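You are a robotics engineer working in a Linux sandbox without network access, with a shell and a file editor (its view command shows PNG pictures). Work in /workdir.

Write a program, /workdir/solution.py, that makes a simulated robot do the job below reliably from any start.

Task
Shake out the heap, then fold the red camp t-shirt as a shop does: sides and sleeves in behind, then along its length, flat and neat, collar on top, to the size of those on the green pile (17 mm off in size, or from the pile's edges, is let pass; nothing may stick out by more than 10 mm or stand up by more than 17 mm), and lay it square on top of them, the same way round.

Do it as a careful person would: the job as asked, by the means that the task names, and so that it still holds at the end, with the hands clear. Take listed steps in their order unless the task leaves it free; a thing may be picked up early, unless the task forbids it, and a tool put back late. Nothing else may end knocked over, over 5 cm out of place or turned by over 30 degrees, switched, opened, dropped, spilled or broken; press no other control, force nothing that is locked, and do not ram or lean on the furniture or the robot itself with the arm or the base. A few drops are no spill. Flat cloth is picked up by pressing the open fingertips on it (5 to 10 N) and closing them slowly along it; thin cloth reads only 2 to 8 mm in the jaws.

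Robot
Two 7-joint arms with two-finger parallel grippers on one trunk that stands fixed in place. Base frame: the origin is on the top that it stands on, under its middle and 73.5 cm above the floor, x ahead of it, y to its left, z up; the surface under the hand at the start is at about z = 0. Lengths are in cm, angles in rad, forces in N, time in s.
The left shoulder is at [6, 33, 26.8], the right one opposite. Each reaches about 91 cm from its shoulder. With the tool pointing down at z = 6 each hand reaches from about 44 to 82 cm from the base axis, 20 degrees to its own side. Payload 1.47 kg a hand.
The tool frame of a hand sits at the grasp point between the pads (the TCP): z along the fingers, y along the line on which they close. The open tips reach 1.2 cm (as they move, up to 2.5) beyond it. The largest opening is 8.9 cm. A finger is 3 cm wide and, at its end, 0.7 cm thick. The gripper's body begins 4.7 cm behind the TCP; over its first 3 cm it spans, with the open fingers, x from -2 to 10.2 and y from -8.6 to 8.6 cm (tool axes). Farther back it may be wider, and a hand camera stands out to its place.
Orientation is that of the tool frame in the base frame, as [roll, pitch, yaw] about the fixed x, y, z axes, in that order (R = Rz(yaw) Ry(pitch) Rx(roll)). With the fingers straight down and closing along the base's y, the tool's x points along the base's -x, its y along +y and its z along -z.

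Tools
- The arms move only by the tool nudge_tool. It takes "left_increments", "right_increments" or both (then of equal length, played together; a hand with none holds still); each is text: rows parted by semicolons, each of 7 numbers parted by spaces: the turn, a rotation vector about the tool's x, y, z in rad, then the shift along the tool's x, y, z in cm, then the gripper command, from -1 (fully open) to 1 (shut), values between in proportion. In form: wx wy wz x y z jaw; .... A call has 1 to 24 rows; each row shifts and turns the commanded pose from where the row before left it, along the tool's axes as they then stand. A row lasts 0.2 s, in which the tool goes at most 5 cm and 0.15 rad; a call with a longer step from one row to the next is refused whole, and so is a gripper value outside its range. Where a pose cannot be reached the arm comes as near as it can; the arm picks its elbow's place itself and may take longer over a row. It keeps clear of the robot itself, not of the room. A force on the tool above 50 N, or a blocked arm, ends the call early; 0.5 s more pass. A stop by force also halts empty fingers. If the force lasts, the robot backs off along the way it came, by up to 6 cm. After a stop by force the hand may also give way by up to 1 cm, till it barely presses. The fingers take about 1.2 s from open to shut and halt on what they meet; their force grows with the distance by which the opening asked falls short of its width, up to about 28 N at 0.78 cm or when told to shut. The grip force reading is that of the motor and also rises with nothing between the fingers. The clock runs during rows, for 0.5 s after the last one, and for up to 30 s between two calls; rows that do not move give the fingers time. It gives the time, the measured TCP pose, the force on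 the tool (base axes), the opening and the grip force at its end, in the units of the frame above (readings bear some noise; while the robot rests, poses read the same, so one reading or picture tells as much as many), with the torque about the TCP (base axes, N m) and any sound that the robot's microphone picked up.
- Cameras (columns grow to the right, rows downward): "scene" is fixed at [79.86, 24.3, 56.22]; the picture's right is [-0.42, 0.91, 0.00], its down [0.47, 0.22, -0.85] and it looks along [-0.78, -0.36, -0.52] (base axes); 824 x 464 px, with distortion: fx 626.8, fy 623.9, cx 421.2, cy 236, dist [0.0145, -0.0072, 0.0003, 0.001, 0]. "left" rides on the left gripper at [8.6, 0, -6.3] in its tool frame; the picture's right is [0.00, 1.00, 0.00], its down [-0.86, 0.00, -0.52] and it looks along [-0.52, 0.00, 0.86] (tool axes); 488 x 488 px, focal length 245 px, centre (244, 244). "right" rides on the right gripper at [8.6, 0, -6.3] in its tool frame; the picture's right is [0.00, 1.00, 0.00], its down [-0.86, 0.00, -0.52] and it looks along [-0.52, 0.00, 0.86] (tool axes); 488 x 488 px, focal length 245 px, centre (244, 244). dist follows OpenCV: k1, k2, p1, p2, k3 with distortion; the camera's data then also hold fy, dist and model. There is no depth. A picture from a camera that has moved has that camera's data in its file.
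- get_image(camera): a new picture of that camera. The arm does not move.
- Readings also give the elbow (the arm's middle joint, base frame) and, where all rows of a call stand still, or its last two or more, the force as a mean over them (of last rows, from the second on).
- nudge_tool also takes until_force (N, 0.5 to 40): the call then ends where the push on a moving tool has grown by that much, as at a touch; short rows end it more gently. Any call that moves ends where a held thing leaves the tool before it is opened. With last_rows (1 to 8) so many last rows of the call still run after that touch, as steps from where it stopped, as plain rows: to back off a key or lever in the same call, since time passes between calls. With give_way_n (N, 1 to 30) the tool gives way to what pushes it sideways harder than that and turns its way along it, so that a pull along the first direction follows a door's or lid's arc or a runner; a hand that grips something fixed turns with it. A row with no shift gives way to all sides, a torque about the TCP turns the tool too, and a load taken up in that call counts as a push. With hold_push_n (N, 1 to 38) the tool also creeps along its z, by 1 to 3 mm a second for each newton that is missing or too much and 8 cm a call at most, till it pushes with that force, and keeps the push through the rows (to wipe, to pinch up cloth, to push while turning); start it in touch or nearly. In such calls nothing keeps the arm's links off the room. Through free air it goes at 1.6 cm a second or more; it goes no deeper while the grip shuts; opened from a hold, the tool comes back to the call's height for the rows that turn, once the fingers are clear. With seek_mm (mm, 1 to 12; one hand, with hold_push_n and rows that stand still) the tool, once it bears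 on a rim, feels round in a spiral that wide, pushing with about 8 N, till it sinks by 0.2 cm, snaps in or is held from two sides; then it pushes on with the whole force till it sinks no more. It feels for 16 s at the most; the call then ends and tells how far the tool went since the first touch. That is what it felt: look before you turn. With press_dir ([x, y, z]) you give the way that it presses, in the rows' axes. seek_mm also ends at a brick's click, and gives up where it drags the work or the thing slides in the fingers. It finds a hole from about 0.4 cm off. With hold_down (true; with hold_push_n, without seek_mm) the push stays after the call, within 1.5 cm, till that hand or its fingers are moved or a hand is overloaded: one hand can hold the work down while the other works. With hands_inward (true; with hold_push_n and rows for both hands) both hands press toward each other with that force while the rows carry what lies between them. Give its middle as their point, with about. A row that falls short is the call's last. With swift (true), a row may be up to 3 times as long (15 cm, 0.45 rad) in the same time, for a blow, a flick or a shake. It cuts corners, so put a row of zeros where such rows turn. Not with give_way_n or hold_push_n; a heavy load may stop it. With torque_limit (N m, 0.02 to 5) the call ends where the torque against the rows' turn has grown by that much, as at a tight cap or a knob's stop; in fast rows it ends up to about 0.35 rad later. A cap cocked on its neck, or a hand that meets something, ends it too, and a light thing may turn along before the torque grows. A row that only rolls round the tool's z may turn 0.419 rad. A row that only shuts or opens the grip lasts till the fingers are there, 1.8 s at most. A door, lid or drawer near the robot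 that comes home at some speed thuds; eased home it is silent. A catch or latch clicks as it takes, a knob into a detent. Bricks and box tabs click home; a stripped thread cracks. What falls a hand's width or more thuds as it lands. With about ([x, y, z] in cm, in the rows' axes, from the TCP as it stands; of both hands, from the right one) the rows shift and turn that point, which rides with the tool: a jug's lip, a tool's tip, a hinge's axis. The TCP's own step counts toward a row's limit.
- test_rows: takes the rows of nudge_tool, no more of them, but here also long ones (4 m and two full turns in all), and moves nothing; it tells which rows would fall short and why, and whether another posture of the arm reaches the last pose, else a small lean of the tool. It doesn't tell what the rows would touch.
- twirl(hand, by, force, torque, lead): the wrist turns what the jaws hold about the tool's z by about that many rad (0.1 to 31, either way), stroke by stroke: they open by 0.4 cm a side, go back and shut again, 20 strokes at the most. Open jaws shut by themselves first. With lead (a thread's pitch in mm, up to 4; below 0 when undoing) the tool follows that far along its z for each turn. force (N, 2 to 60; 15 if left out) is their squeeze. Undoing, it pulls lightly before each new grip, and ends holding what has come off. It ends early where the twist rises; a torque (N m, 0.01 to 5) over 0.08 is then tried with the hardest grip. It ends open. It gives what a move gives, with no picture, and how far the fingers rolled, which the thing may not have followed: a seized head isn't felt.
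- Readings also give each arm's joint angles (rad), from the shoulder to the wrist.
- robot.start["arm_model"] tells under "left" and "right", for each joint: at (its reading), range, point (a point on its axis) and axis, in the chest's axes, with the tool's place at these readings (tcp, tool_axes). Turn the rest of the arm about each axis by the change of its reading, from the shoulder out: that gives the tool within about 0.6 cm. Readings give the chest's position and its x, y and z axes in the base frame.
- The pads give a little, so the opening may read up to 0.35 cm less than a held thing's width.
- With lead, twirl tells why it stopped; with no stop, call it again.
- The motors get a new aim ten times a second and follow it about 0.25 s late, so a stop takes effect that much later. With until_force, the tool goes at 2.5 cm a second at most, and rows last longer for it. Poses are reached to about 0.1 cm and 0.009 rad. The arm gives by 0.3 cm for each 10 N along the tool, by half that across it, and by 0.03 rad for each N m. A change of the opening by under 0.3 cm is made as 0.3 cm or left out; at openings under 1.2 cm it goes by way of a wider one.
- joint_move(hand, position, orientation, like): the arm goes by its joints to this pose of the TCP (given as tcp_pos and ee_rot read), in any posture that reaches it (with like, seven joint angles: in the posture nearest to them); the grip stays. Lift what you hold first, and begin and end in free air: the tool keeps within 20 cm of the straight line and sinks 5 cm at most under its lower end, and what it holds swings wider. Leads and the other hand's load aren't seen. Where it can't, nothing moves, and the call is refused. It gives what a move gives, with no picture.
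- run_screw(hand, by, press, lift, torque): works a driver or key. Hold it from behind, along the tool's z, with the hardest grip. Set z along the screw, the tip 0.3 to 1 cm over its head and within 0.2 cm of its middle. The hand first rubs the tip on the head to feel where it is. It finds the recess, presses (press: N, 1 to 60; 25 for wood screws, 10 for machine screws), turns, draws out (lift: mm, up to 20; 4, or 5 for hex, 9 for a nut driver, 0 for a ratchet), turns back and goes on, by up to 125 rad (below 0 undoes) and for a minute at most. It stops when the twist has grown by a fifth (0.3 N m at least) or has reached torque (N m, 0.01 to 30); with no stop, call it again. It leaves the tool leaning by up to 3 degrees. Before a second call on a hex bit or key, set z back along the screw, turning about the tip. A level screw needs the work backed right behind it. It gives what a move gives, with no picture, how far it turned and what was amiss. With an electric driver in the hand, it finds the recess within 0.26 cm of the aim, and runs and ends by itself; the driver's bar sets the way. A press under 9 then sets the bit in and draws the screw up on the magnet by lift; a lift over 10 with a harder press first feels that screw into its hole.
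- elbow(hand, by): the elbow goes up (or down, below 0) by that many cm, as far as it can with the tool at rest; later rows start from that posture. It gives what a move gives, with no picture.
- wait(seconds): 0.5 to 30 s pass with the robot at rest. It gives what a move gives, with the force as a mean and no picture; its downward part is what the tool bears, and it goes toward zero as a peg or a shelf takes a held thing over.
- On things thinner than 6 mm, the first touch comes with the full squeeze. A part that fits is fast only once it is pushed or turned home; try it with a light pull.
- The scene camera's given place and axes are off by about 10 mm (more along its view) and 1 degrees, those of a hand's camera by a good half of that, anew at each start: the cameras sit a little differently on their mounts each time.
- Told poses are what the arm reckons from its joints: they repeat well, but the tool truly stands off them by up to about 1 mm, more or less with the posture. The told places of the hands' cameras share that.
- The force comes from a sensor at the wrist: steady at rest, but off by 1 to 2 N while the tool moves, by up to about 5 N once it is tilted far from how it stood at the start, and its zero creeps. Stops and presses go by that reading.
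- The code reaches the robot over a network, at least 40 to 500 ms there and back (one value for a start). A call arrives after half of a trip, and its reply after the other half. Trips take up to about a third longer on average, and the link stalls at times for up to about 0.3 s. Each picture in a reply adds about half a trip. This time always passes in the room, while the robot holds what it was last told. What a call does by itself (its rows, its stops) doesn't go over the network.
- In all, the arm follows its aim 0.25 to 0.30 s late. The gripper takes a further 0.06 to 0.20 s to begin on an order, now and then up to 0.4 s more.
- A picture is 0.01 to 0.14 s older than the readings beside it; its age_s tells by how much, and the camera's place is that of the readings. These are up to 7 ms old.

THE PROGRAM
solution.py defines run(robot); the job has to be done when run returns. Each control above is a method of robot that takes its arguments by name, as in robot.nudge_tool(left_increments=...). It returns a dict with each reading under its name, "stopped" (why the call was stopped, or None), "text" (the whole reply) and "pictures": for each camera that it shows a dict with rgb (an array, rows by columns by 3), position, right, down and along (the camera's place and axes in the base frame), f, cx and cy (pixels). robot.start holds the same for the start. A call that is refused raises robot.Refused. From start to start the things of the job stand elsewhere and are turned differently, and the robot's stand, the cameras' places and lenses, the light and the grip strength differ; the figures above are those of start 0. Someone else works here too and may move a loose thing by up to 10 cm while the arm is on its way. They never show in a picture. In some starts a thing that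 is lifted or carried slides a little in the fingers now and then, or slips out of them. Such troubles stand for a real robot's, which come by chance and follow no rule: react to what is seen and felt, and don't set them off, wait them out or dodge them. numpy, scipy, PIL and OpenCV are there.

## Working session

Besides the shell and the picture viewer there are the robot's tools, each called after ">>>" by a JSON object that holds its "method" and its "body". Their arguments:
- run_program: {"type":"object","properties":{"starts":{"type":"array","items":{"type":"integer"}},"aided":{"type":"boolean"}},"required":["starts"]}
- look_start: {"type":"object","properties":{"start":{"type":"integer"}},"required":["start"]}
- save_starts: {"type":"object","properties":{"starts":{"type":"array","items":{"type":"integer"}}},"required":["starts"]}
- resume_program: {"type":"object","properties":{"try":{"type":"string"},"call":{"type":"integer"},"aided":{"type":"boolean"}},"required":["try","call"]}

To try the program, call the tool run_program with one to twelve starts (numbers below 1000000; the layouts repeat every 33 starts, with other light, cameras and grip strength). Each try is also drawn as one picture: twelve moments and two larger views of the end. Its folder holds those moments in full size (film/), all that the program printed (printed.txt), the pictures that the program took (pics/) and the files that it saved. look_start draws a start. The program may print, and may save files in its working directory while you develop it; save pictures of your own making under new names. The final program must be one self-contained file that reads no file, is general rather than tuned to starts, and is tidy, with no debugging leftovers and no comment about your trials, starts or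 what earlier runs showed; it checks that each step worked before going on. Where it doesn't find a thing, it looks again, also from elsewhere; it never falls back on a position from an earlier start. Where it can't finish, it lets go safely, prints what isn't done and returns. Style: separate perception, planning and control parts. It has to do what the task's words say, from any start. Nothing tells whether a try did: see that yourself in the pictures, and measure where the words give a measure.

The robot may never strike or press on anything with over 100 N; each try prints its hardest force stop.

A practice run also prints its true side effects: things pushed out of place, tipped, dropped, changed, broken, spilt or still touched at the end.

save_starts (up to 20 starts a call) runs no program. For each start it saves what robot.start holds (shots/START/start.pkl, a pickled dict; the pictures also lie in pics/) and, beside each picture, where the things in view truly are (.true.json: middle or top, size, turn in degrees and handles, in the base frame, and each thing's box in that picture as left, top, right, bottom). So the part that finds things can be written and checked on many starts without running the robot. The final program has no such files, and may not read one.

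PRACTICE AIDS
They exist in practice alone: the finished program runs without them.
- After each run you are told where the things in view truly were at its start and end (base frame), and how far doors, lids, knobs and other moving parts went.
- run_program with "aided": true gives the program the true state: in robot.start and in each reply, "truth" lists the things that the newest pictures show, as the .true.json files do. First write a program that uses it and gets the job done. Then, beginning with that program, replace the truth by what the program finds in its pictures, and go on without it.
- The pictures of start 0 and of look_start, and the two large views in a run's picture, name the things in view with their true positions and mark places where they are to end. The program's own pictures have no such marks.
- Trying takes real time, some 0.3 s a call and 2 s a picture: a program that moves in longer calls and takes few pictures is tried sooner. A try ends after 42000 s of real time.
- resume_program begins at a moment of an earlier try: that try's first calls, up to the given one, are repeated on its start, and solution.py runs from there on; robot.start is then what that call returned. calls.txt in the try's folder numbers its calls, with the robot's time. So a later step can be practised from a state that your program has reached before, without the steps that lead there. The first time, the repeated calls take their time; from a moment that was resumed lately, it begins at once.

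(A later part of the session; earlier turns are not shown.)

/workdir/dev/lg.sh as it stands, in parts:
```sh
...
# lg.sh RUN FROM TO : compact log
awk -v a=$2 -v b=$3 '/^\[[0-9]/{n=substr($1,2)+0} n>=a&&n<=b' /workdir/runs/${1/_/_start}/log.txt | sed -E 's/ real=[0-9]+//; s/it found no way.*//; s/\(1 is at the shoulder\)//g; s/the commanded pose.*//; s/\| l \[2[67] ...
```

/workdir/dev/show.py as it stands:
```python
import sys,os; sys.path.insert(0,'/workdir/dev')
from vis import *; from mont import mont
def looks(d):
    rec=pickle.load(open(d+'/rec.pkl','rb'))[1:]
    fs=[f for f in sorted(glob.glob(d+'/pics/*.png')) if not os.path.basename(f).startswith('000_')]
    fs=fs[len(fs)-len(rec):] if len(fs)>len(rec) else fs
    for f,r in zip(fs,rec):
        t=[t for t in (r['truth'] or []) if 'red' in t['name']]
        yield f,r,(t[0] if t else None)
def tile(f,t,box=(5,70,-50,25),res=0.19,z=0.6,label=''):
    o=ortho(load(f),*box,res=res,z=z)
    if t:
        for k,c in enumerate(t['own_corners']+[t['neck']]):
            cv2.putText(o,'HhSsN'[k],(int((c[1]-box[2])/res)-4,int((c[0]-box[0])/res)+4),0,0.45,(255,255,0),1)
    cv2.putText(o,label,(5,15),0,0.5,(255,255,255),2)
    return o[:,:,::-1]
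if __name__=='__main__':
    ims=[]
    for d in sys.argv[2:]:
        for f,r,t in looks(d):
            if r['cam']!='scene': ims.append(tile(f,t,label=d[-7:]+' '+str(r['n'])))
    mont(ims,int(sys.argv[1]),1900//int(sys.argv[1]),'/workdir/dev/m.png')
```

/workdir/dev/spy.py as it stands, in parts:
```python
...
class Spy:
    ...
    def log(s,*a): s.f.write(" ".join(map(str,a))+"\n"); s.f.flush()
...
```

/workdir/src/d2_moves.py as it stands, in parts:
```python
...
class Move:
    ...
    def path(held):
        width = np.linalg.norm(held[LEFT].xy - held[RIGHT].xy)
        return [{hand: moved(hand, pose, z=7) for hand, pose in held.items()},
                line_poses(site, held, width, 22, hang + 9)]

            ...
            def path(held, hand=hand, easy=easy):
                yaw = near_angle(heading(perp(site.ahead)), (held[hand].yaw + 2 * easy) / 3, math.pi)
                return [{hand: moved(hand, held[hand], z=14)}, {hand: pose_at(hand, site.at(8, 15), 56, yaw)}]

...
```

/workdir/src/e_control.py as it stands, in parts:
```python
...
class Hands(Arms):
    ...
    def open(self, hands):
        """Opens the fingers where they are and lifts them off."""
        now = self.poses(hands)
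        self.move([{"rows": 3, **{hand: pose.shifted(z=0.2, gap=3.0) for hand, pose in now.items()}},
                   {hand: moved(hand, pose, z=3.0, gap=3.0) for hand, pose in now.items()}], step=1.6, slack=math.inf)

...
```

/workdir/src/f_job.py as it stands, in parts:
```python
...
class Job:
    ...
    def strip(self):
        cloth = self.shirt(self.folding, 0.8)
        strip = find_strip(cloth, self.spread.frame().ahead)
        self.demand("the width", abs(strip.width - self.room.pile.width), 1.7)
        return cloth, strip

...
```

View /workdir/dev/m.png

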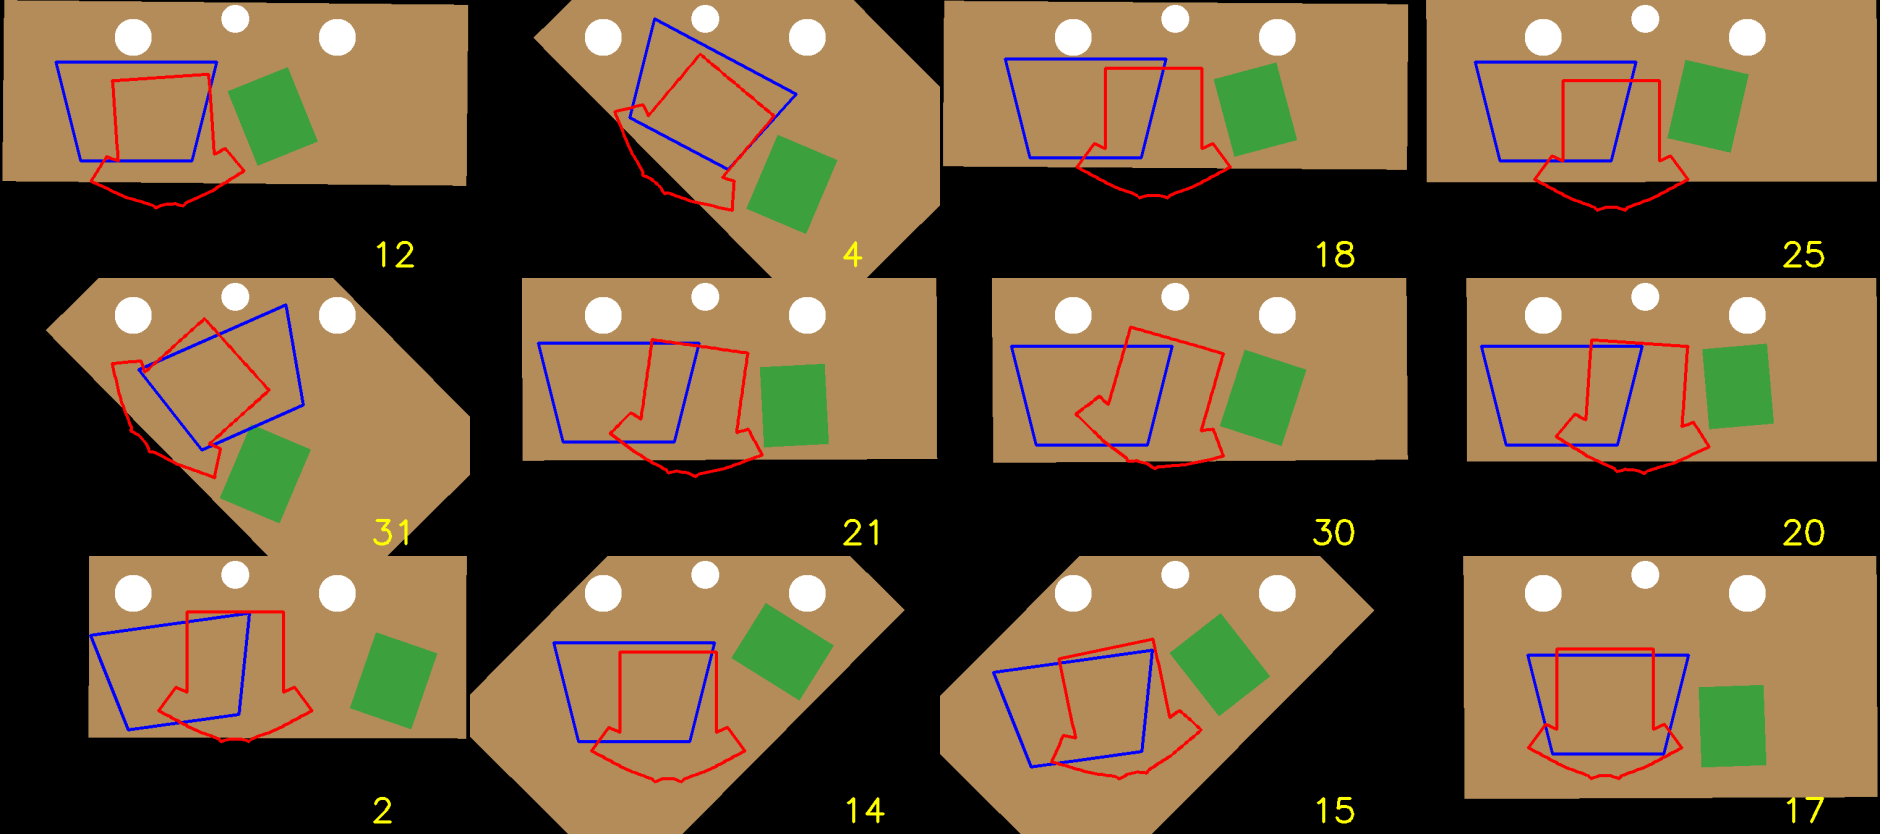

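```bash
cd /workdir; cat dev/sh.py dev/sv.py; cat dev/side.py; ls runs | sed 's/_start.*//' | sort | uniq -c | tail -15; python3 -c "import mujoco" ; nproc
```

```text
import sys; sys.path.insert(0,'/workdir/dev')
from show import *
exec("".join(open(f'/workdir/src/{n}.py').read() for n in ('a_head','b_maps','c_things')))
def views(d,skip=('survey',)):
    rec=pickle.load(open(d+'/rec.pkl','rb')); M=rec[0].get('notes',{}).get('mounts') or {h:np.zeros(6) for h in HANDS}
    for f,r,t in looks(d):
        if r['cam']!='scene' and not any(s in r['tag'] for s in skip): yield View(r['cam'],load(f),M[r['cam']]),r,t
def top(v,t,label,c=None,half=(27,30),res=0.1,z=0.6):
    c=v.eye[:2] if c is None else c
    X,Y=np.meshgrid(np.arange(-half[0],half[0],res)+c[0],np.arange(-half[1],half[1],res)+c[1],indexing='ij')
    im=cv2.remap(v.rgb,v.pixel(np.stack([X,Y],-1),z).astype(np.float32),None,cv2.INTER_CUBIC)[:,:,::-1].copy()
    if t:
        for k,q in enumerate(t['own_corners']+[t['neck']]):
            cv2.putText(im,'HhSsN'[k],(int((q[1]-Y[0,0])/res)-4,int((q[0]-X[0,0])/res)+4),0,0.5,(0,255,255),1)
        label+=f" z{t['top_z']}"
    cv2.putText(im,label,(5,22),0,0.7,(255,255,255),2); return im
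if __name__=='__main__':
    cols=int(sys.argv[1]); ims=[top(v,t,d.split('/')[-1].replace('start','')+' '+str(r['n'])) for d in sys.argv[2:] for v,r,t in views(d)]
    mont(ims,cols,min(600,1900//cols),'/workdir/dev/m.png')
from sh import *
"calibrated top views of runs: sv.py COLS WIDTH run[:first[:last]] ..."
cols=int(sys.argv[1]); ims=[]
for a in sys.argv[2:]:
    d,*rg=a.split(':'); d='/workdir/runs/'+d.replace('_','_start'); lo,hi=([int(x) for x in rg]+[0,9999][len(rg):])
    rec=pickle.load(open(d+'/rec.pkl','rb')); M=rec[0].get('notes',{}).get('mounts'); L=list(looks(d))
    for i,(f,r,t) in enumerate(L):
        lab=d.split('start')[-1]+' #'+str(r['n'])
        if 'survey' in r['tag'] or not lo<=r['n']<=hi: continue
        if i+1<len(L) and L[i+1][1]['n']<=r['n']+2 and L[i+1][1]['tag']==r['tag'] and r['cam']!='scene' and t and L[i+1][2] and L[i+1][2]['own_corners']==t['own_corners'] and not os.environ.get('ALL'): continue
        if r['cam']=='scene':
            im=cv2.imread(f); im=cv2.resize(im,(600,338)); im=np.pad(im,((0,202),(0,0),(0,0))); cv2.putText(im,lab,(5,22),0,0.7,(255,255,255),2); ims.append(im); continue
        v=View(r['cam'],load(f),M[r['cam']])
        if v.axes[2,2]>-0.6 or v.eye[2]<35:
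            im=np.pad(cv2.resize(cv2.imread(f),(540,540)),((0,0),(0,60),(0,0))); cv2.putText(im,lab,(5,22),0,0.7,(255,255,255),2); ims.append(im); continue
        if 'pile' in r['tag']: continue
        im=top(v,t,lab) if v.eye[2]>48.5 else top(v,t,lab,half=(16.2,18),res=0.06,z=6.6 if t and t['top_z']>6.5 else 1.8)
        g=[q for q in r['truth'] or [] if 'green' in q['name'] and q['centre'][2]>3]
        if g and v.eye[2]<48.5:
            B=Box(np.array(g[0]['centre'][:2]),direction(rad(g[0]['yaw']+90)),18.9,22.9)
            Q=np.array([B.at(a*9.45,b*11.45) for a,b in((1,1),(1,-1),(-1,-1),(-1,1))])
            cv2.polylines(im,[((Q-v.eye[:2]+[16.2,18])[:,::-1]/0.06).round().astype(np.int32)],True,(255,255,0),1)
        ims.append(im)
mont(ims,cols,min(600,1900//cols),'/workdir/dev/m.png')
"signed error of the side folds (outward positive) against the plan"
import sys,re; sys.path.insert(0,'/workdir/dev')
from sh import *
for d in sorted(sum((glob.glob('/workdir/runs/'+p) for p in sys.argv[1:]),[])):
    rec=pickle.load(open(d+'/rec.pkl','rb')); N=rec[0]['notes']; T=np.unpackbits(N['table']).reshape(MAP_SHAPE)>0
    log=open(d+'/log.txt').read().split('\n'); folds=[int(l[1:l.index(']')]) for l in log if 'fold_side/carry' in l]
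    if not folds: continue
    L={r['n']:(f,r,t) for f,r,t in looks(d) if 'seek' in r['tag']}; A=np.array(N['folding']['ahead']); half=N['pile']['width']/2; S=None; k=0; done=set()
    def cl(n,z): f,r,t=L[n]; return find_cloth(View(r['cam'],load(f),N['mounts'][r['cam']]),z,'red',grow(T,6)),t
    for n in folds:
        a=max(m for m in L if m<n); b=min([m for m in L if m>n],default=None)
        if b is None or a in done: continue
        done.add(a); c,t=cl(a,0.5); first=t['lies_open']>0.85
        if first: S=None
        h=S.frame() if S else find_hem(c,-A)
        if not h: continue
        S,_=fit_spread(c,h,T,HANDS if first else [LEFT]); F=S.frame(); side=RIGHT if first else LEFT; c2,t2=cl(b,0.8); o=F.outward(side)
        try: e=[(c2.edge(p,o)-p)@o for p in (F.at(SIDE[side]*half,x) for x in (2,8,14,20,26,32,36))]
        except Setback: continue
        mv=[(c2.edge(p,-o)-c.edge(p,-o))@o for p in (F.at(0,x) for x in (3,20))]
        g=[l for l in log if l.startswith(f'[{n}]')][0]
        print(d[-7:],side[0],np.round(e,1),'mean %.1f'%np.mean(e),'other side moved',np.round(mv,1),'wscale %.3f'%np.linalg.norm(S.axes[0]),re.findall(r'g\d\.\d+',g))
      1 021
      1 022
      1 023
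     12 024
      9 025
      4 026
     12 028
      1 029
      1 030
     12 031
     12 032
      1 033
      1 034
     12 035
     12 036
2
```

```bash
cd /workdir; cat > dev/held.py <<'EOF'
"what the hands held in each two-handed hang of the opening out, and what came of it"
import sys,re; sys.path.insert(0,'/workdir/dev')
from sh import *
import ast,collections
rows=[]
def lab(p,t):
    d=[np.linalg.norm(np.array(c[:2])-p) for c in t[0]+[t[1]]]
    return ''.join(k for k,x in zip('HhSsN',d) if x<5.0) or '-', d
for d in sorted(sum((glob.glob('/workdir/runs/'+p) for p in sys.argv[1:]),[])):
    if not os.path.exists(d+'/log.txt'): continue
    t=None; held={}; seq=[]; pend=None; prev=''
    for l in open(d+'/log.txt'):
        m=re.match(r'\[(\d+)\] look \w+ (\S+) (\[.*\])',l)
        if m:
            t=ast.literal_eval(m[3])
            if pend and 'pile' not in m[2]: seq.append(f"{pend}={t[2]:.2f}#{m[1]}"); pend=None
            continue
        if l.startswith('## Starting'): seq.append('!'+l[19:].strip()[-14:].replace(' ','_')+'\n     '); continue
        m=re.match(r'\[(\d+)\] (\S+) t=',l)
        if not m or not t: continue
        P={h:(np.array(ast.literal_eval(p)),float(g)) for h,p,g in re.findall(r'\| ([lr]) (\[[^]]*\]) F\[[^]]*\] g([\d.]+)',l)}
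        if m[2].endswith('/take') and prev.endswith('/take'):
            for h,(p,g) in P.items():
                if g<1.7 and p[2]<9 and h not in held: held[h]=lab(p[:2],t)[0]+f"{g*10:.0f}"
        if 'carry' in m[2] and m[2].split('/')[0] in('trail',) and P['r'][0][2]<8 and held.get('r'): seq.append('t:'+held['r'])
        if m[2]=='drape/carry' and len(held)==2: pend=f"({held['l']},{held['r']})"
        for h,(p,g) in P.items():
            if g>1.7: held.pop(h,None)
        prev=m[2]
    print(d[-11:].replace('start',''),*seq)
EOF
python3 dev/held.py '036_*' '035_*'
```

```text
035_67 t:-7 t:s6 (h7,s6)=0.61#60 (S5,s4)=0.70#78 (h4,H4)=0.93#98
035_68 t:-7 t:s6 (hS6,s6)=0.71#60 (h4,H4)=0.96#83
035_70 t:s8 t:S8 (H7,S8)=0.62#61 !ie_on_its_back
      !s_do_not_reach
      !s_do_not_reach
      !s_do_not_reach
      !s_do_not_reach
      !s_do_not_reach
      !s_do_not_reach
      !s_do_not_reach
      !s_do_not_reach
      !s_do_not_reach
      !s_do_not_reach
      !s_do_not_reach
      !s_do_not_reach
      !s_do_not_reach
     
035_72 t:-5 t:s6 (h5,s6)=0.70#60 (S4,s5)=0.70#78 (h3,H4)=0.93#98
035_78 t:-8 t:s4 !e_measured_one
      (hS7,s4)=0.73#62 t:S5 (H3,S5)=0.62#87 !ie_on_its_back
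      t:H6 (SN6,H6)=0.34#116 !_not_come_open
      t:SN7 t:H6 !of_the_fingers
      t:S8 t:H4 (-7,H4)=0.53#197 (-8,s4)=0.80#216 (h4,H4)=0.88#235 !s_not_lie_flat
     
035_81 t:SN8 t:H7 (SN8,H7)=0.39#59 !_not_come_open
      t:S7 t:H6 (S6,H6)=0.62#102 (S7,s4)=0.73#119 (h4,H4)=0.92#138 !s_not_lie_flat
      t:S4 t:H3 (S6,H3)=0.66#191 (S7,s4)=0.73#208 (h3,H4)=0.94#227 !cover_the_pile
     
035_84 t:H9 t:-8 !s_do_not_reach
      t:-8 t:S6 (s4,S6)=0.72#92 (H3,h4)=0.93#115 !es_on_its_back
      t:H3 (SN4,H3)=0.60#142 (S7,s4)=0.76#159 (h3,H4)=0.98#179 !s_do_not_reach
      !s_do_not_reach
      !s_do_not_reach
      !s_do_not_reach
      !s_do_not_reach
      !s_do_not_reach
      !s_do_not_reach
      !s_do_not_reach
      !s_do_not_reach
      !s_do_not_reach
      !s_do_not_reach
      !s_do_not_reach
     
035_86 t:-7 t:sN7 (h3,sN7)=0.36#60 !ie_on_its_back
      t:h6 t:s4 (S6,s4)=0.72#104 (h4,H4)=0.96#127 !s_not_lie_flat
      t:S5 t:H3 (S6,H3)=0.44#181 !_not_come_open
      t:S7 t:H4 (S5,H4)=0.39#226 !_not_come_open
     
035_87 t:-6 t:s6 (h3,s6)=0.64#61 (S5,s6)=0.71#78 (h4,H4)=0.92#98
035_91 t:H8 t:S8 (H4,S8)=0.51#58 (H8,s8)=0.74#77 !s_not_lie_free
      t:H4 (S4,H4)=0.66#108 (S5,s4)=0.73#125 (h4,H4)=0.84#145 !s_not_lie_flat
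      t:S8 t:H4 (S4,H4)=0.62#212 (S4,s4)=0.76#229 (h4,H4)=0.87#249 !s_not_lie_flat
     
035_96 t:H7 t:-7 (hs6,-7)=0.82#59 !ie_on_its_back
      t:h4 (s7,h4)=0.67#86 !ie_on_its_back
      t:s4 (h4,s4)=0.63#114 (S4,s7)=0.70#131 (h4,H4)=0.97#151 !each_its_place
      t:-6 t:H6 (N7,H6)=0.44#261 !_not_come_open
     
035_97 t:H9 t:S5 !e_measured_one
      (Hs4,S5)=0.59#63 t:-7 (S8,-7)=0.58#90 (S8,s4)=0.74#110 (h4,H5)=0.93#129 !s_do_not_reach
      t:h4 t:-8 !e_measured_one
      (h8,-8)=0.47#175 t:h8 t:N8 (h8,N8)=0.46#214 !ie_on_its_back
     
036_37 t:H7 t:S6 (H4,S6)=0.74#65 !ie_on_its_back
      t:-7 (SN8,-7)=0.54#101 (S6,s4)=0.72#121 (h3,H4)=0.90#141 !_is_4.2_cm_off
      t:S7 t:H6 (S7,H6)=0.70#232 (S6,s4)=0.75#252 (h3,H4)=0.89#272 !_is_5.3_cm_off
     
036_41 t:-7 t:S7 (H6,S7)=0.59#60 !ie_on_its_back
      t:H6 (S6,H6)=0.65#88 (S4,s4)=0.73#105 (h3,H4)=0.94#125 !_is_1.9_cm_off
      t:-6 t:h3 (-7,h3)=0.56#301 !ie_on_its_back
     
036_43 t:-8 t:s7 (h7,s7)=0.32#62 !_not_come_open
      t:h8 t:N6 (h8,N6)=0.48#105 (h7,S4)=0.78#124 !s_not_lie_free
      t:h7 (s7,h7)=0.74#156 !ie_on_its_back
      t:s6 (S7,s6)=0.66#186 (h4,H4)=0.97#209 !_is_1.6_cm_off
     
036_45 t:-9 t:s7 (h3,s7)=0.65#64 (S4,s6)=0.69#81 (h3,H3)=0.89#100 !e_measured_one
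      t:S4 t:H4 (SN7,H4)=0.37#154 !_not_come_open
      t:SN6 t:H7 (SN6,H7)=0.68#198 (S7,s4)=0.73#215 (h4,H4)=0.86#234 !e_measured_one
      t:S7 t:H6 (S6,H6)=0.38#324 !_not_come_open
     
036_50 t:-7 t:s4 (h4,s4)=0.63#61 (S4,s6)=0.69#78 (h3,H4)=0.92#98 !_is_3.6_cm_off
      t:S4 t:H7 (SN8,H7)=0.46#184 !_not_come_open
      t:N8 t:H7 (S7,H7)=0.64#228 (S6,s4)=0.75#247 (h4,H4)=0.89#267 !s_not_lie_flat
     
036_51 t:H8 t:S8 (H9,S8)=0.29#63 !_not_come_open
      t:Hs8 t:-8 (H3,-8)=0.39#108 !_not_come_open
      t:H4 t:-8 (H4,-8)=0.37#155 !_not_come_open
      t:H4 t:S8 (Hs6,S8)=0.49#201 !ie_on_its_back
     
036_54 t:-8 t:s4 (S4,s4)=0.73#63 (h5,H4)=0.90#86 !something_hard
      t:h4 t:s4 (S4,s4)=0.72#197 (h4,H3)=0.93#220 !_is_2.1_cm_off
      t:S4 t:H4 (Ss8,H4)=0.60#307 (S8,s4)=0.72#325 (h4,H4)=0.90#345 !s_not_lie_flat
     
036_55 t:-8 t:S7 (Hs7,S7)=0.37#61 !_not_come_open
      t:Hs10 t:S6 (H3,S6)=0.50#104 !ie_on_its_back
      t:H7 t:S8 (H4,S8)=0.49#145 !ie_on_its_back
      t:H3 t:S8 (s4,S8)=0.47#186 (s6,h7)=0.60#207 !s_not_lie_free
      t:s4 (S4,s4)=0.71#237 (h4,H4)=0.91#260
036_58 t:H7 t:S4 (H7,S4)=0.66#59 !ie_on_its_back
      t:H6 (S7,H6)=0.66#89 (S6,s5)=0.75#108 (h4,H4)=0.82#128 !_is_4.9_cm_off
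      t:S6 t:H6 (S6,H6)=0.60#218 !s_do_not_reach
      t:S4 (H6,S4)=0.42#257 !_not_come_open
     
036_63 t:H8 t:-8 (Hhs7,-8)=0.43#61 !ie_on_its_back
      t:H8 t:S4 (H4,S4)=0.60#109 !ie_on_its_back
      t:H4 (S6,H4)=0.55#140 (S7,s4)=0.72#159 (h4,H4)=0.96#179 !e_measured_one
      t:h4 t:s4 (h8,s4)=0.64#263 (S4,s7)=0.73#282 (h4,H4)=0.97#302
036_64 t:H8 t:S7 (s4,S7)=0.83#60 (H4,h4)=0.96#81 !es_on_its_back
      t:H3 (S4,H3)=0.69#109 (S4,s4)=0.72#126 (h4,H6)=0.94#145 !something_hard
      t:h3 t:s4 (h7,s4)=0.62#213 (S4,s7)=0.71#231 (h4,H4)=0.95#250 !_is_6.2_cm_off
     
036_65 t:H9 t:-8 (Hs9,-8)=0.53#61 !ie_on_its_back
      t:h3 (-6,h3)=0.55#92 (S8,s4)=0.74#111 (h3,H4)=0.89#131 !_is_4.7_cm_off
      t:S8 t:H4 (sN6,H4)=0.35#203 !_not_come_open
      t:S7 t:H8 (SN8,H8)=0.51#248 (N8,h4)=0.50#267 !s_not_lie_free
     
```

```bash
cd /workdir; ALL=1 python3 dev/sv.py 5 035_91:77:77 036_43:124:124 036_55:207:207 036_65:267:267 035_78:116:116 035_81:59:59 035_86:181:181 035_86:226:226 035_96:261:261 036_43:62:62 036_45:154:154 036_45:324:324 036_50:184:184 036_51:63:63 036_51:108:108 036_51:155:155 036_55:61:61 036_58:257:257 036_65:203:203 035_86:60:60
```

```text
(no output)
```

View /workdir/dev/m.png

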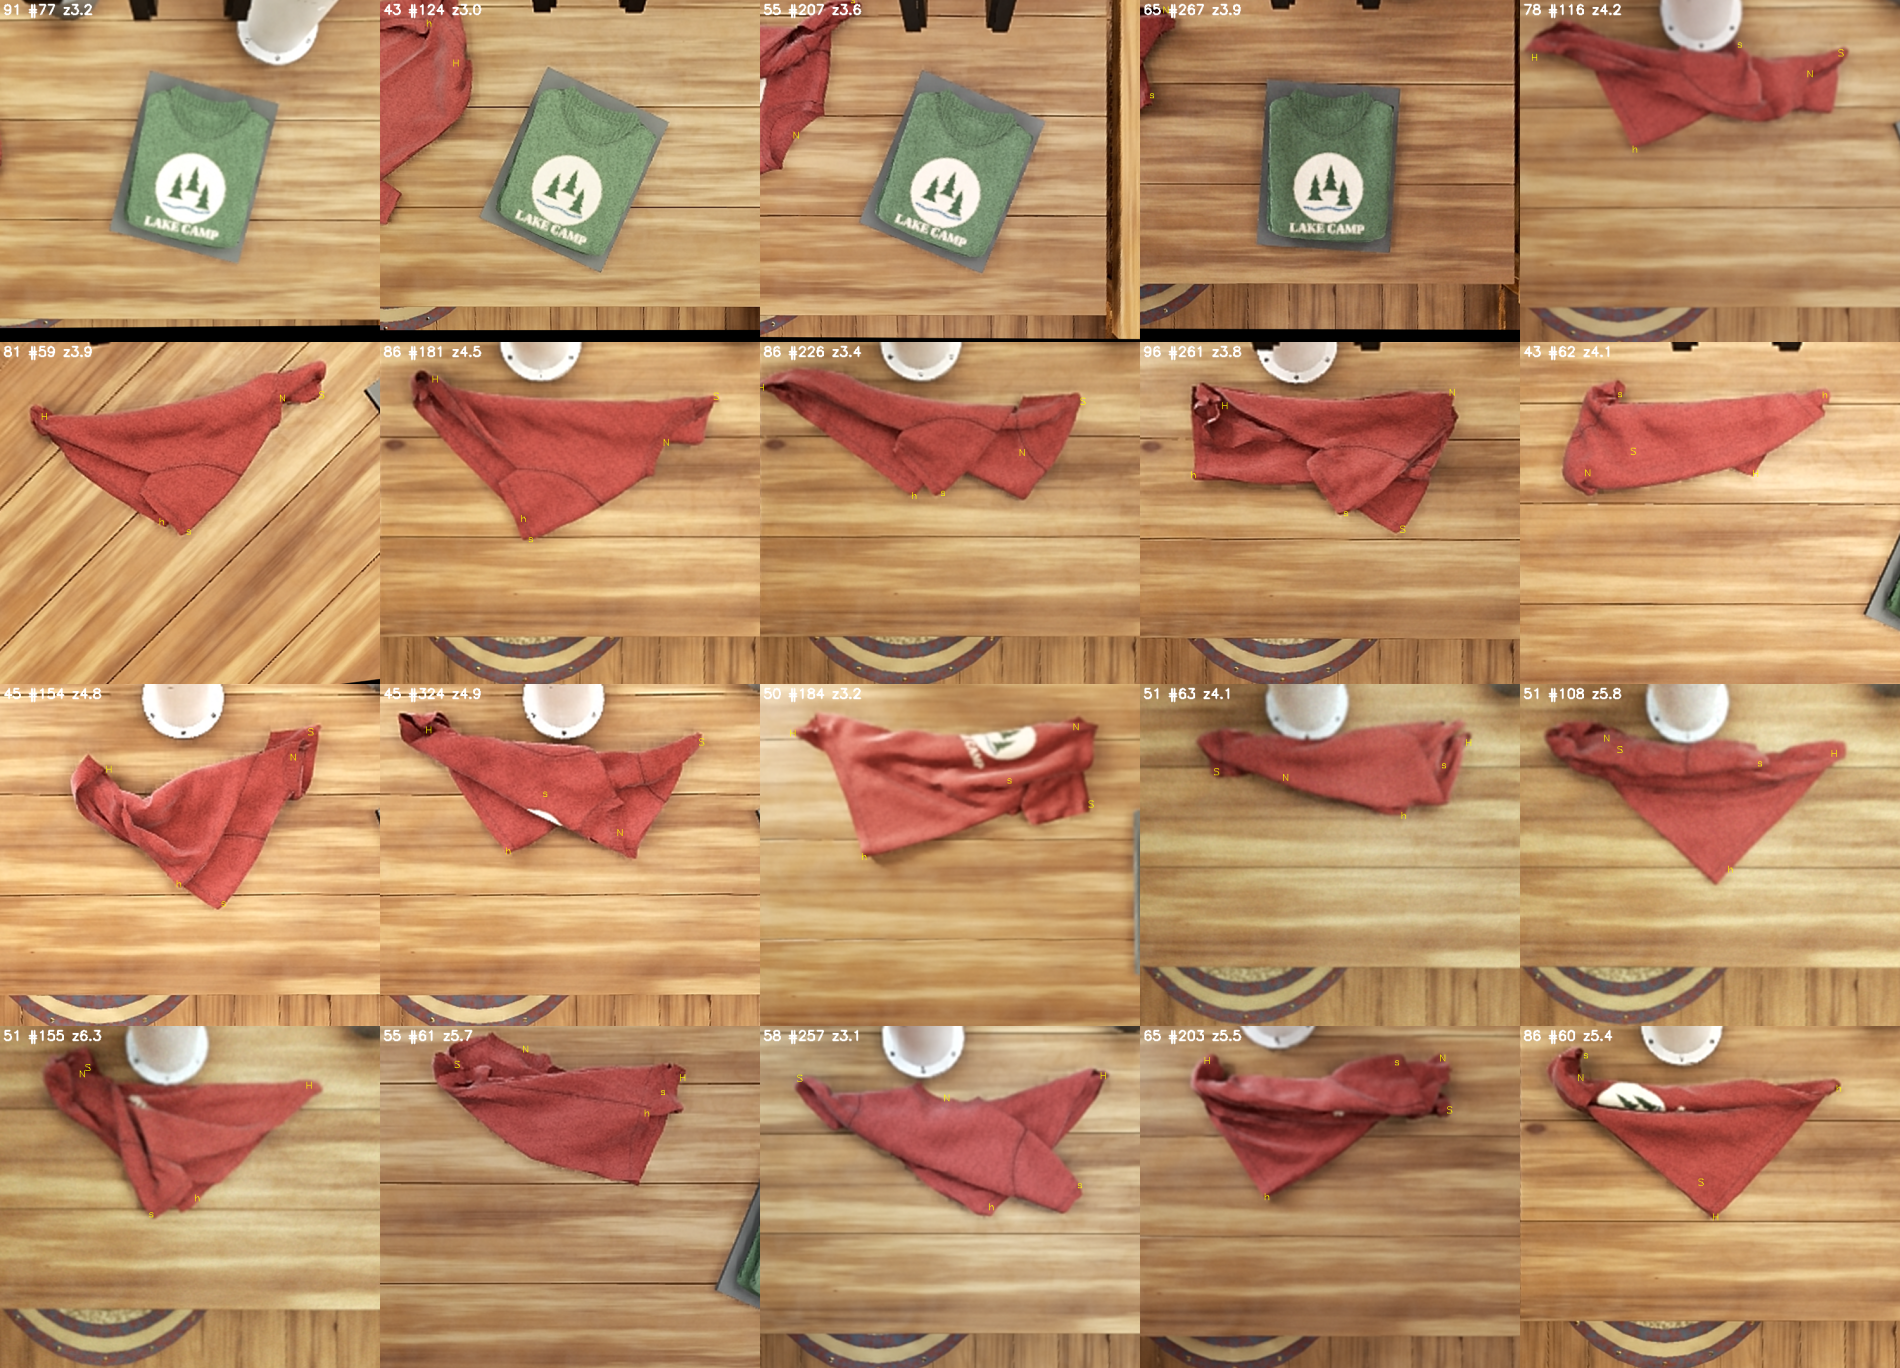

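```bash
cd /workdir; python3 dev/side.py '036_*' 2>&1 | cut -c1-200; echo; grep -h -B3 -E '^\[[0-9]+\] (take|pat|put_down|survey|look)/travel' runs/036_*/log.txt runs/035_*/log.txt | grep -A1 REFUSED | grep -E '^\[[0-9]+\] [a-z_]+/travel' | cut -c1-220 | head -40; echo; grep -h REFUSED runs/036_*/log.txt | cut -c1-130 | sort | uniq -c | sort -rn | head -30
```

```text
start37 r [-0.7 -0.4 -0.4 -0.5 -0.6 -0.7 -1.2] mean -0.6 other side moved [-0. -0.] wscale 1.007 ['g0.28', 'g0.28']
start37 r [ 0.3  0.4  0.3  0.2 -0.1  0.2 -0.6] mean 0.1 other side moved [ 0. -0.] wscale 1.006 ['g0.32', 'g0.24']
start41 r [-0.6 -0.1 -0.2 -0.4 -0.3 -0.2 -0.3] mean -0.3 other side moved [-0.2  0. ] wscale 1.016 ['g0.24', 'g0.29']
start41 l [ 0.1  0.2 -0.2 -0.4 -0.4 -0.2 -0.4] mean -0.2 other side moved [-0.2 -0.2] wscale 1.010 ['g0.45', 'g0.24']
start43 r [-1.1 -0.8 -0.3 -0.2 -0.3 -0.2 -0.2] mean -0.4 other side moved [-0.1 -0.2] wscale 0.992 ['g0.2', 'g0.29']
start43 l [ 0.5  0.6  0.4  0.3  0.3  0.1 -0.2] mean 0.3 other side moved [-0.2 -0. ] wscale 0.986 ['g0.24', 'g0.24']
start50 r [-3.  -2.7 -2.2 -1.7 -1.6 -1.4 -1.3] mean -2.0 other side moved [0.3 0.1] wscale 1.003 ['g0.24', 'g0.48']
start54 r [-1.  -0.8 -0.5 -0.5 -0.7 -0.8 -0.8] mean -0.7 other side moved [0.3 0.1] wscale 1.002 ['g0.24', 'g0.44']
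start54 l [-0.5 -0.   0.1  0.3  0.4  0.2  0.2] mean 0.1 other side moved [-0.5 -0.1] wscale 0.990 ['g0.27', 'g0.27']
start54 r [-1.9 -1.3 -1.  -0.7 -0.7 -0.6 -0.5] mean -0.9 other side moved [0.4 0.4] wscale 1.007 ['g0.2', 'g0.36']
start55 r [-1.4 -0.5 -0.2 -0.1 -0.4 -0.2 -0.8] mean -0.5 other side moved [-0.   0.1] wscale 1.024 ['g0.19', 'g0.35']
start55 l [-1.9 -1.5 -1.5 -1.4 -1.5 -1.7 -1.8] mean -1.6 other side moved [-0.6 -0.6] wscale 0.969 ['g0.32', 'g0.26']
start58 l [1.  0.9 0.7 0.8 1.8 6.2 6.8] mean 2.6 other side moved [6.6 6.8] wscale 0.668 ['g0.29', 'g0.32']
start63 r [ 0.2  0.5  0.4  0.2 -0.1 -0.1 -0.1] mean 0.1 other side moved [0.1 0.2] wscale 1.008 ['g0.2', 'g0.2']
start63 l [-0.   0.2 -0.2 -0.6 -0.8 -0.7 -0.8] mean -0.4 other side moved [-0.  -0.1] wscale 0.998 ['g0.33', 'g0.23']
start63 r [ 0.1  0.1 -0.  -0.4 -0.9 -1.  -1.4] mean -0.5 other side moved [0.3 0.2] wscale 1.018 ['g0.29', 'g0.33']
start63 l [0.8 1.  0.9 0.8 0.7 0.6 0.4] mean 0.7 other side moved [ 0.1 -0.1] wscale 1.027 ['g0.23', 'g0.2']
start64 r [ 0.6  0.9  0.6  0.1 -0.1 -0.1 -0.2] mean 0.3 other side moved [0.2 0.1] wscale 1.016 ['g0.27', 'g0.23']
start65 r [-1.8 -1.2 -0.6 -0.5 -0.7 -0.6 -1. ] mean -0.9 other side moved [0.4 0.3] wscale 0.991 ['g0.26', 'g0.26']


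     12 [-] REFUSED joint_move travel/swing right [21, 26, 18] it found no way there; nothing moved
      6 [-] REFUSED joint_move travel/swing left [13, -15, 18] it found no way there; nothing moved
      4 [-] REFUSED joint_move travel/swing left [22, -39, 18] it found no way there; nothing moved
      2 [-] REFUSED joint_move travel/swing right [22, -40, 18] it found no way there; nothing moved
      2 [-] REFUSED joint_move travel/swing right [22, -39, 18] it found no way there; nothing moved
      2 [-] REFUSED joint_move travel/swing right [16, -29, 50] it found no way there; nothing moved
      2 [-] REFUSED joint_move travel/swing right [12, -32, 50] it found no way there; nothing moved
      2 [-] REFUSED joint_move travel/swing right [12, -31, 50] it found no way there; nothing moved
      2 [-] REFUSED joint_move travel/swing left [50, -44, 17] it found no way there; nothing moved
      2 [-] REFUSED joint_move travel/swing left [49, -42, 18] it found no way there; nothing moved
      2 [-] REFUSED joint_move travel/swing left [17, 5, 18] it found no way there; nothing moved
```

```bash
cd /workdir; for p in 036_45 036_58 036_51 036_64; do d=runs/${p/_/_start}; echo == $p; grep -n -A3 -B2 REFUSED $d/log.txt | sed -E 's/ real=[0-9]+//; s/it found no way.*//' | cut -c1-210 | head -34; done; grep -c 'REFUSED' runs/035_*/log.txt
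```

```text
== 036_45
102-[101] look right seek/look [[[18.1, -40.1, 1.0], [15.7, -10.0, 1.7], [49.7, 0.5, 0.7], [52.7, -46.5, 0.7]], [55.1, -21.5, -5.4], 0.89, 2.2]
103-[102] travel/swing t=223.4 | l [27.1,46.9,30.5] F[0.2,-0.4,0.0] g1.99 e51 j0.0,0.0 | r [50.6,-45.9,18.5] F[-0.5,0.1,0.6] g1.96 e56 j-0.1,-0.3 
104:[-] REFUSED joint_move travel/swing left [22, -39, 18] 
105:[-] REFUSED joint_move travel/swing left [22, -39, 18] 
106-[103] test travel/can_reach
107-[104] take/travel t=229.6 | l [22.1,-33.7,19.0] F[0.0,-0.4,-0.3] g3.18 e47 j3.0,1.4 | r [50.6,-45.9,18.5] F[0.0,-0.2,0.4] g1.96 e56 j-0.1,-0.3  left hand out of reach, approached as far as the arm can: row 
108-[105] travel/raise_elbows t=230.6 | l [22.1,-33.7,19.0] F[0.0,-0.4,-0.1] g3.18 e47 j3.0,1.4 | r [50.6,-45.9,18.5] F[-0.1,-0.1,0.1] g1.96 e56 j-0.1,-0.3 
109-[106] travel/raise_elbows t=231.6 | l [22.1,-33.7,19.0] F[0.0,-0.3,-0.1] g3.18 e47 j3.0,1.4 | r [50.6,-45.9,18.5] F[0.1,-0.1,0.2] g1.96 e56 j-0.1,-0.3 
110:[-] REFUSED joint_move travel/swing left [50, -44, 17] 
111:[-] REFUSED joint_move travel/swing right [22, -40, 18] 
112:[-] REFUSED joint_move travel/swing left [50, -44, 17] 
113:[-] REFUSED joint_move travel/swing right [22, -40, 18] 
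114-[107] test travel/can_reach
115-[108] take/travel t=233.8 | l [32.4,-39.6,18.8] F[-3.0,-4.6,-0.5] g3.53 e45 j2.7,1.0 | r [35.9,-43.1,18.8] F[4.0,2.1,-0.7] g2.97 e55 j-0.0,-0.4 STOP stopped in row 6 (left hand): the force on the tool passe
116-## Starting again: stopped in row 6 (left hand): the force on the tool passed its limit at 76 N (the readings are from after the stop) (hand on the other arm); the commanded pose is now the measured one
--
282-[270] look right seek/look [[[19.0, -39.5, 1.4], [17.7, -8.7, 0.9], [52.0, -1.9, 1.9], [53.4, -45.1, 0.6]], [54.5, -19.9, -6.4], 0.86, 2.1]
283-[271] travel/swing t=579.0 | l [27.0,46.9,30.6] F[0.5,-1.0,0.1] g2.03 e51 j0.0,-0.0 | r [50.0,-44.2,18.5] F[0.0,-0.5,0.6] g1.99 e56 j-0.1,-0.3 
284:[-] REFUSED joint_move travel/swing left [22, -39, 18] 
285:[-] REFUSED joint_move travel/swing left [22, -39, 18] 
286-[272] test travel/can_reach
287-[273] take/travel t=585.4 | l [22.7,-36.4,18.7] F[0.5,-0.3,-0.9] g3.25 e45 j3.1,1.4 | r [50.1,-44.1,18.5] F[-0.1,-0.8,0.5] g1.99 e56 j-0.1,-0.3  left hand out of reach, approached as far as the arm can: row
288-[274] travel/raise_elbows t=586.3 | l [22.6,-36.4,18.7] F[0.2,-0.8,-0.6] g3.18 e45 j3.1,1.4 | r [50.1,-44.1,18.5] F[-0.1,-0.8,0.4] g1.99 e56 j-0.1,-0.3 
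289-[275] travel/raise_elbows t=587.3 | l [22.6,-36.4,18.7] F[0.2,-0.9,-0.6] g3.18 e45 j3.1,1.4 | r [50.1,-44.1,18.5] F[-0.6,-0.7,0.2] g1.99 e56 j-0.1,-0.3 
290:[-] REFUSED joint_move travel/swing left [49, -42, 18] 
291:[-] REFUSED joint_move travel/swing right [22, -39, 18] 
292:[-] REFUSED joint_move travel/swing left [49, -42, 18] 
293:[-] REFUSED joint_move travel/swing right [22, -39, 18] 
294-[276] test travel/can_reach
295-[277] take/travel t=589.4 | l [33.6,-39.3,18.4] F[-2.7,-1.4,-0.1] g3.53 e43 j2.7,1.1 | r [37.9,-42.1,18.9] F[2.5,-0.8,0.0] g2.9 e56 j-0.0,-0.4 STOP stopped in row 5 (right hand): the force on the tool passe
296-## Starting again: stopped in row 5 (right hand): the force on the tool passed its limit at 70 N (the readings are from after the stop); the commanded pose is now the measured one
== 036_58
227-[221] look right seek/look [[[7.4, -59.9, 3.6], [25.3, -46.2, 1.1], [11.7, -13.3, 0.8], [33.1, -55.4, 0.3]], [31.0, -29.7, 0.3], 0.6, 4.0]
228-[222] travel/swing t=515.5 | l [27.0,47.0,30.5] F[0.1,-0.1,0.1] g2.03 e51 j0.0,-0.0 | r [31.3,-54.6,18.5] F[-0.1,1.3,0.5] g1.99 e55 j0.3,0.3 
229:[-] REFUSED joint_move travel/swing left [13, -15, 18] 
230:[-] REFUSED joint_move travel/swing left [13, -15, 18] 
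231-[223] test travel/can_reach l (row 2: the arm would meet the other arm; short by 0.7 cm and 0.017 rad; no clear posture reaches the last pos
232:[-] REFUSED joint_move travel/swing left [13, -15, 18] 
233-[224] travel/swing t=518.7 | l [27.0,47.0,30.5] F[0.0,-0.2,0.1] g2.03 e51 j0.0,-0.0 | r [31.3,-54.7,18.5] F[0.0,1.0,-0.1] g1.99 e55 j0.4,1.0 
234:[-] REFUSED joint_move travel/swing left [13, -15, 18] 
235-[225] test travel/can_reach l (row 1: the arm would meet the other arm; short by 0.9 cm and 0.017 rad; no clear posture reaches the last pos
236:[-] REFUSED joint_move travel/swing left [13, -15, 18] 
237-[226] travel/swing t=522.2 | l [27.0,47.0,30.5] F[0.1,-0.1,0.0] g2.03 e51 j0.0,-0.0 | r [31.3,-54.7,18.6] F[0.1,1.0,0.6] g1.99 e56 j-0.1,-0.3 
238:[-] REFUSED joint_move travel/swing left [13, -15, 18] 
239-[227] test travel/can_reach l (row 2: the arm would meet the other arm; short by 5.7 cm and 0.227 rad; no clear posture reaches the last pos
240-## Starting again: the arms do not reach
241-[228] travel/swing t=524.3 | l [27.0,47.0,30.5] F[0.1,-0.2,0.2] g2.03 e51 j0.0,-0.0 | r [27.0,-47.0,30.5] F[0.7,1.1,0.7] g1.99 e51 j-0.0,0.0 
== 036_51
112-## Starting again: the shirt has not come open
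113-[111] travel/swing t=271.6 | l [27.1,47.0,30.6] F[0.1,0.0,0.3] g2.0 e51 j0.0,0.0 | r [27.0,-47.0,30.5] F[-0.4,-0.1,-0.3] g1.96 e51 j0.0,-0.0 
114:[-] REFUSED joint_move travel/swing right [12, -31, 50] 
115:[-] REFUSED joint_move travel/swing right [12, -31, 50] 
116-[112] test travel/can_reach
117-[113] look/travel t=274.8 | l [27.0,47.0,30.6] F[0.0,-0.1,0.3] g2.0 e51 j0.0,0.0 | r [12.2,-31.4,49.9] F[-0.2,-0.4,-0.4] g3.96 e42 j0.0,-0.3 
118-[114] look right seek/look [[[14.0, -9.9, 0.6], [32.3, -26.2, 0.2], [13.4, -43.7, 3.8], [15.5, -21.5, 4.5]], [11.6, -45.8, 2.9], 0.39, 5.8]
--
162-## Starting again: the shirt has not come open
163-[158] travel/swing t=380.3 | l [27.1,47.0,30.4] F[-0.3,-0.1,-0.2] g2.0 e51 j0.0,-0.0 | r [26.9,-47.0,30.4] F[-0.3,-0.2,-0.3] g1.96 e51 j0.0,-0.0 
164:[-] REFUSED joint_move travel/swing right [12, -32, 50] 
165:[-] REFUSED joint_move travel/swing right [12, -32, 50] 
166-[159] test travel/can_reach
167-[160] look/travel t=383.5 | l [27.1,47.0,30.4] F[-0.3,0.0,-0.1] g2.0 e51 j0.0,-0.0 | r [11.8,-32.2,49.8] F[-0.3,-0.3,-0.6] g3.96 e42 j0.0,-0.3 
168-[161] look right seek/look [[[12.4, -10.7, 0.5], [30.2, -28.3, 0.2], [9.6, -45.6, 2.1], [32.7, -35.5, 0.1]], [10.6, -46.5, 1.6], 0.37, 6.3]
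== 036_64
runs/035_start67/log.txt:0
runs/035_start68/log.txt:0
runs/035_start70/log.txt:78
runs/035_start72/log.txt:0
runs/035_start78/log.txt:2
runs/035_start81/log.txt:0
runs/035_start84/log.txt:19
runs/035_start86/log.txt:4
runs/035_start87/log.txt:3
runs/035_start91/log.txt:1
runs/035_start96/log.txt:3
runs/035_start97/log.txt:0
```

```bash
cd /workdir; python3 dev/sv.py 5 036_37:141:189 036_50:98:145 036_54:86:135 036_50:267:301 036_65:131:161
```

```text
(no output)
```

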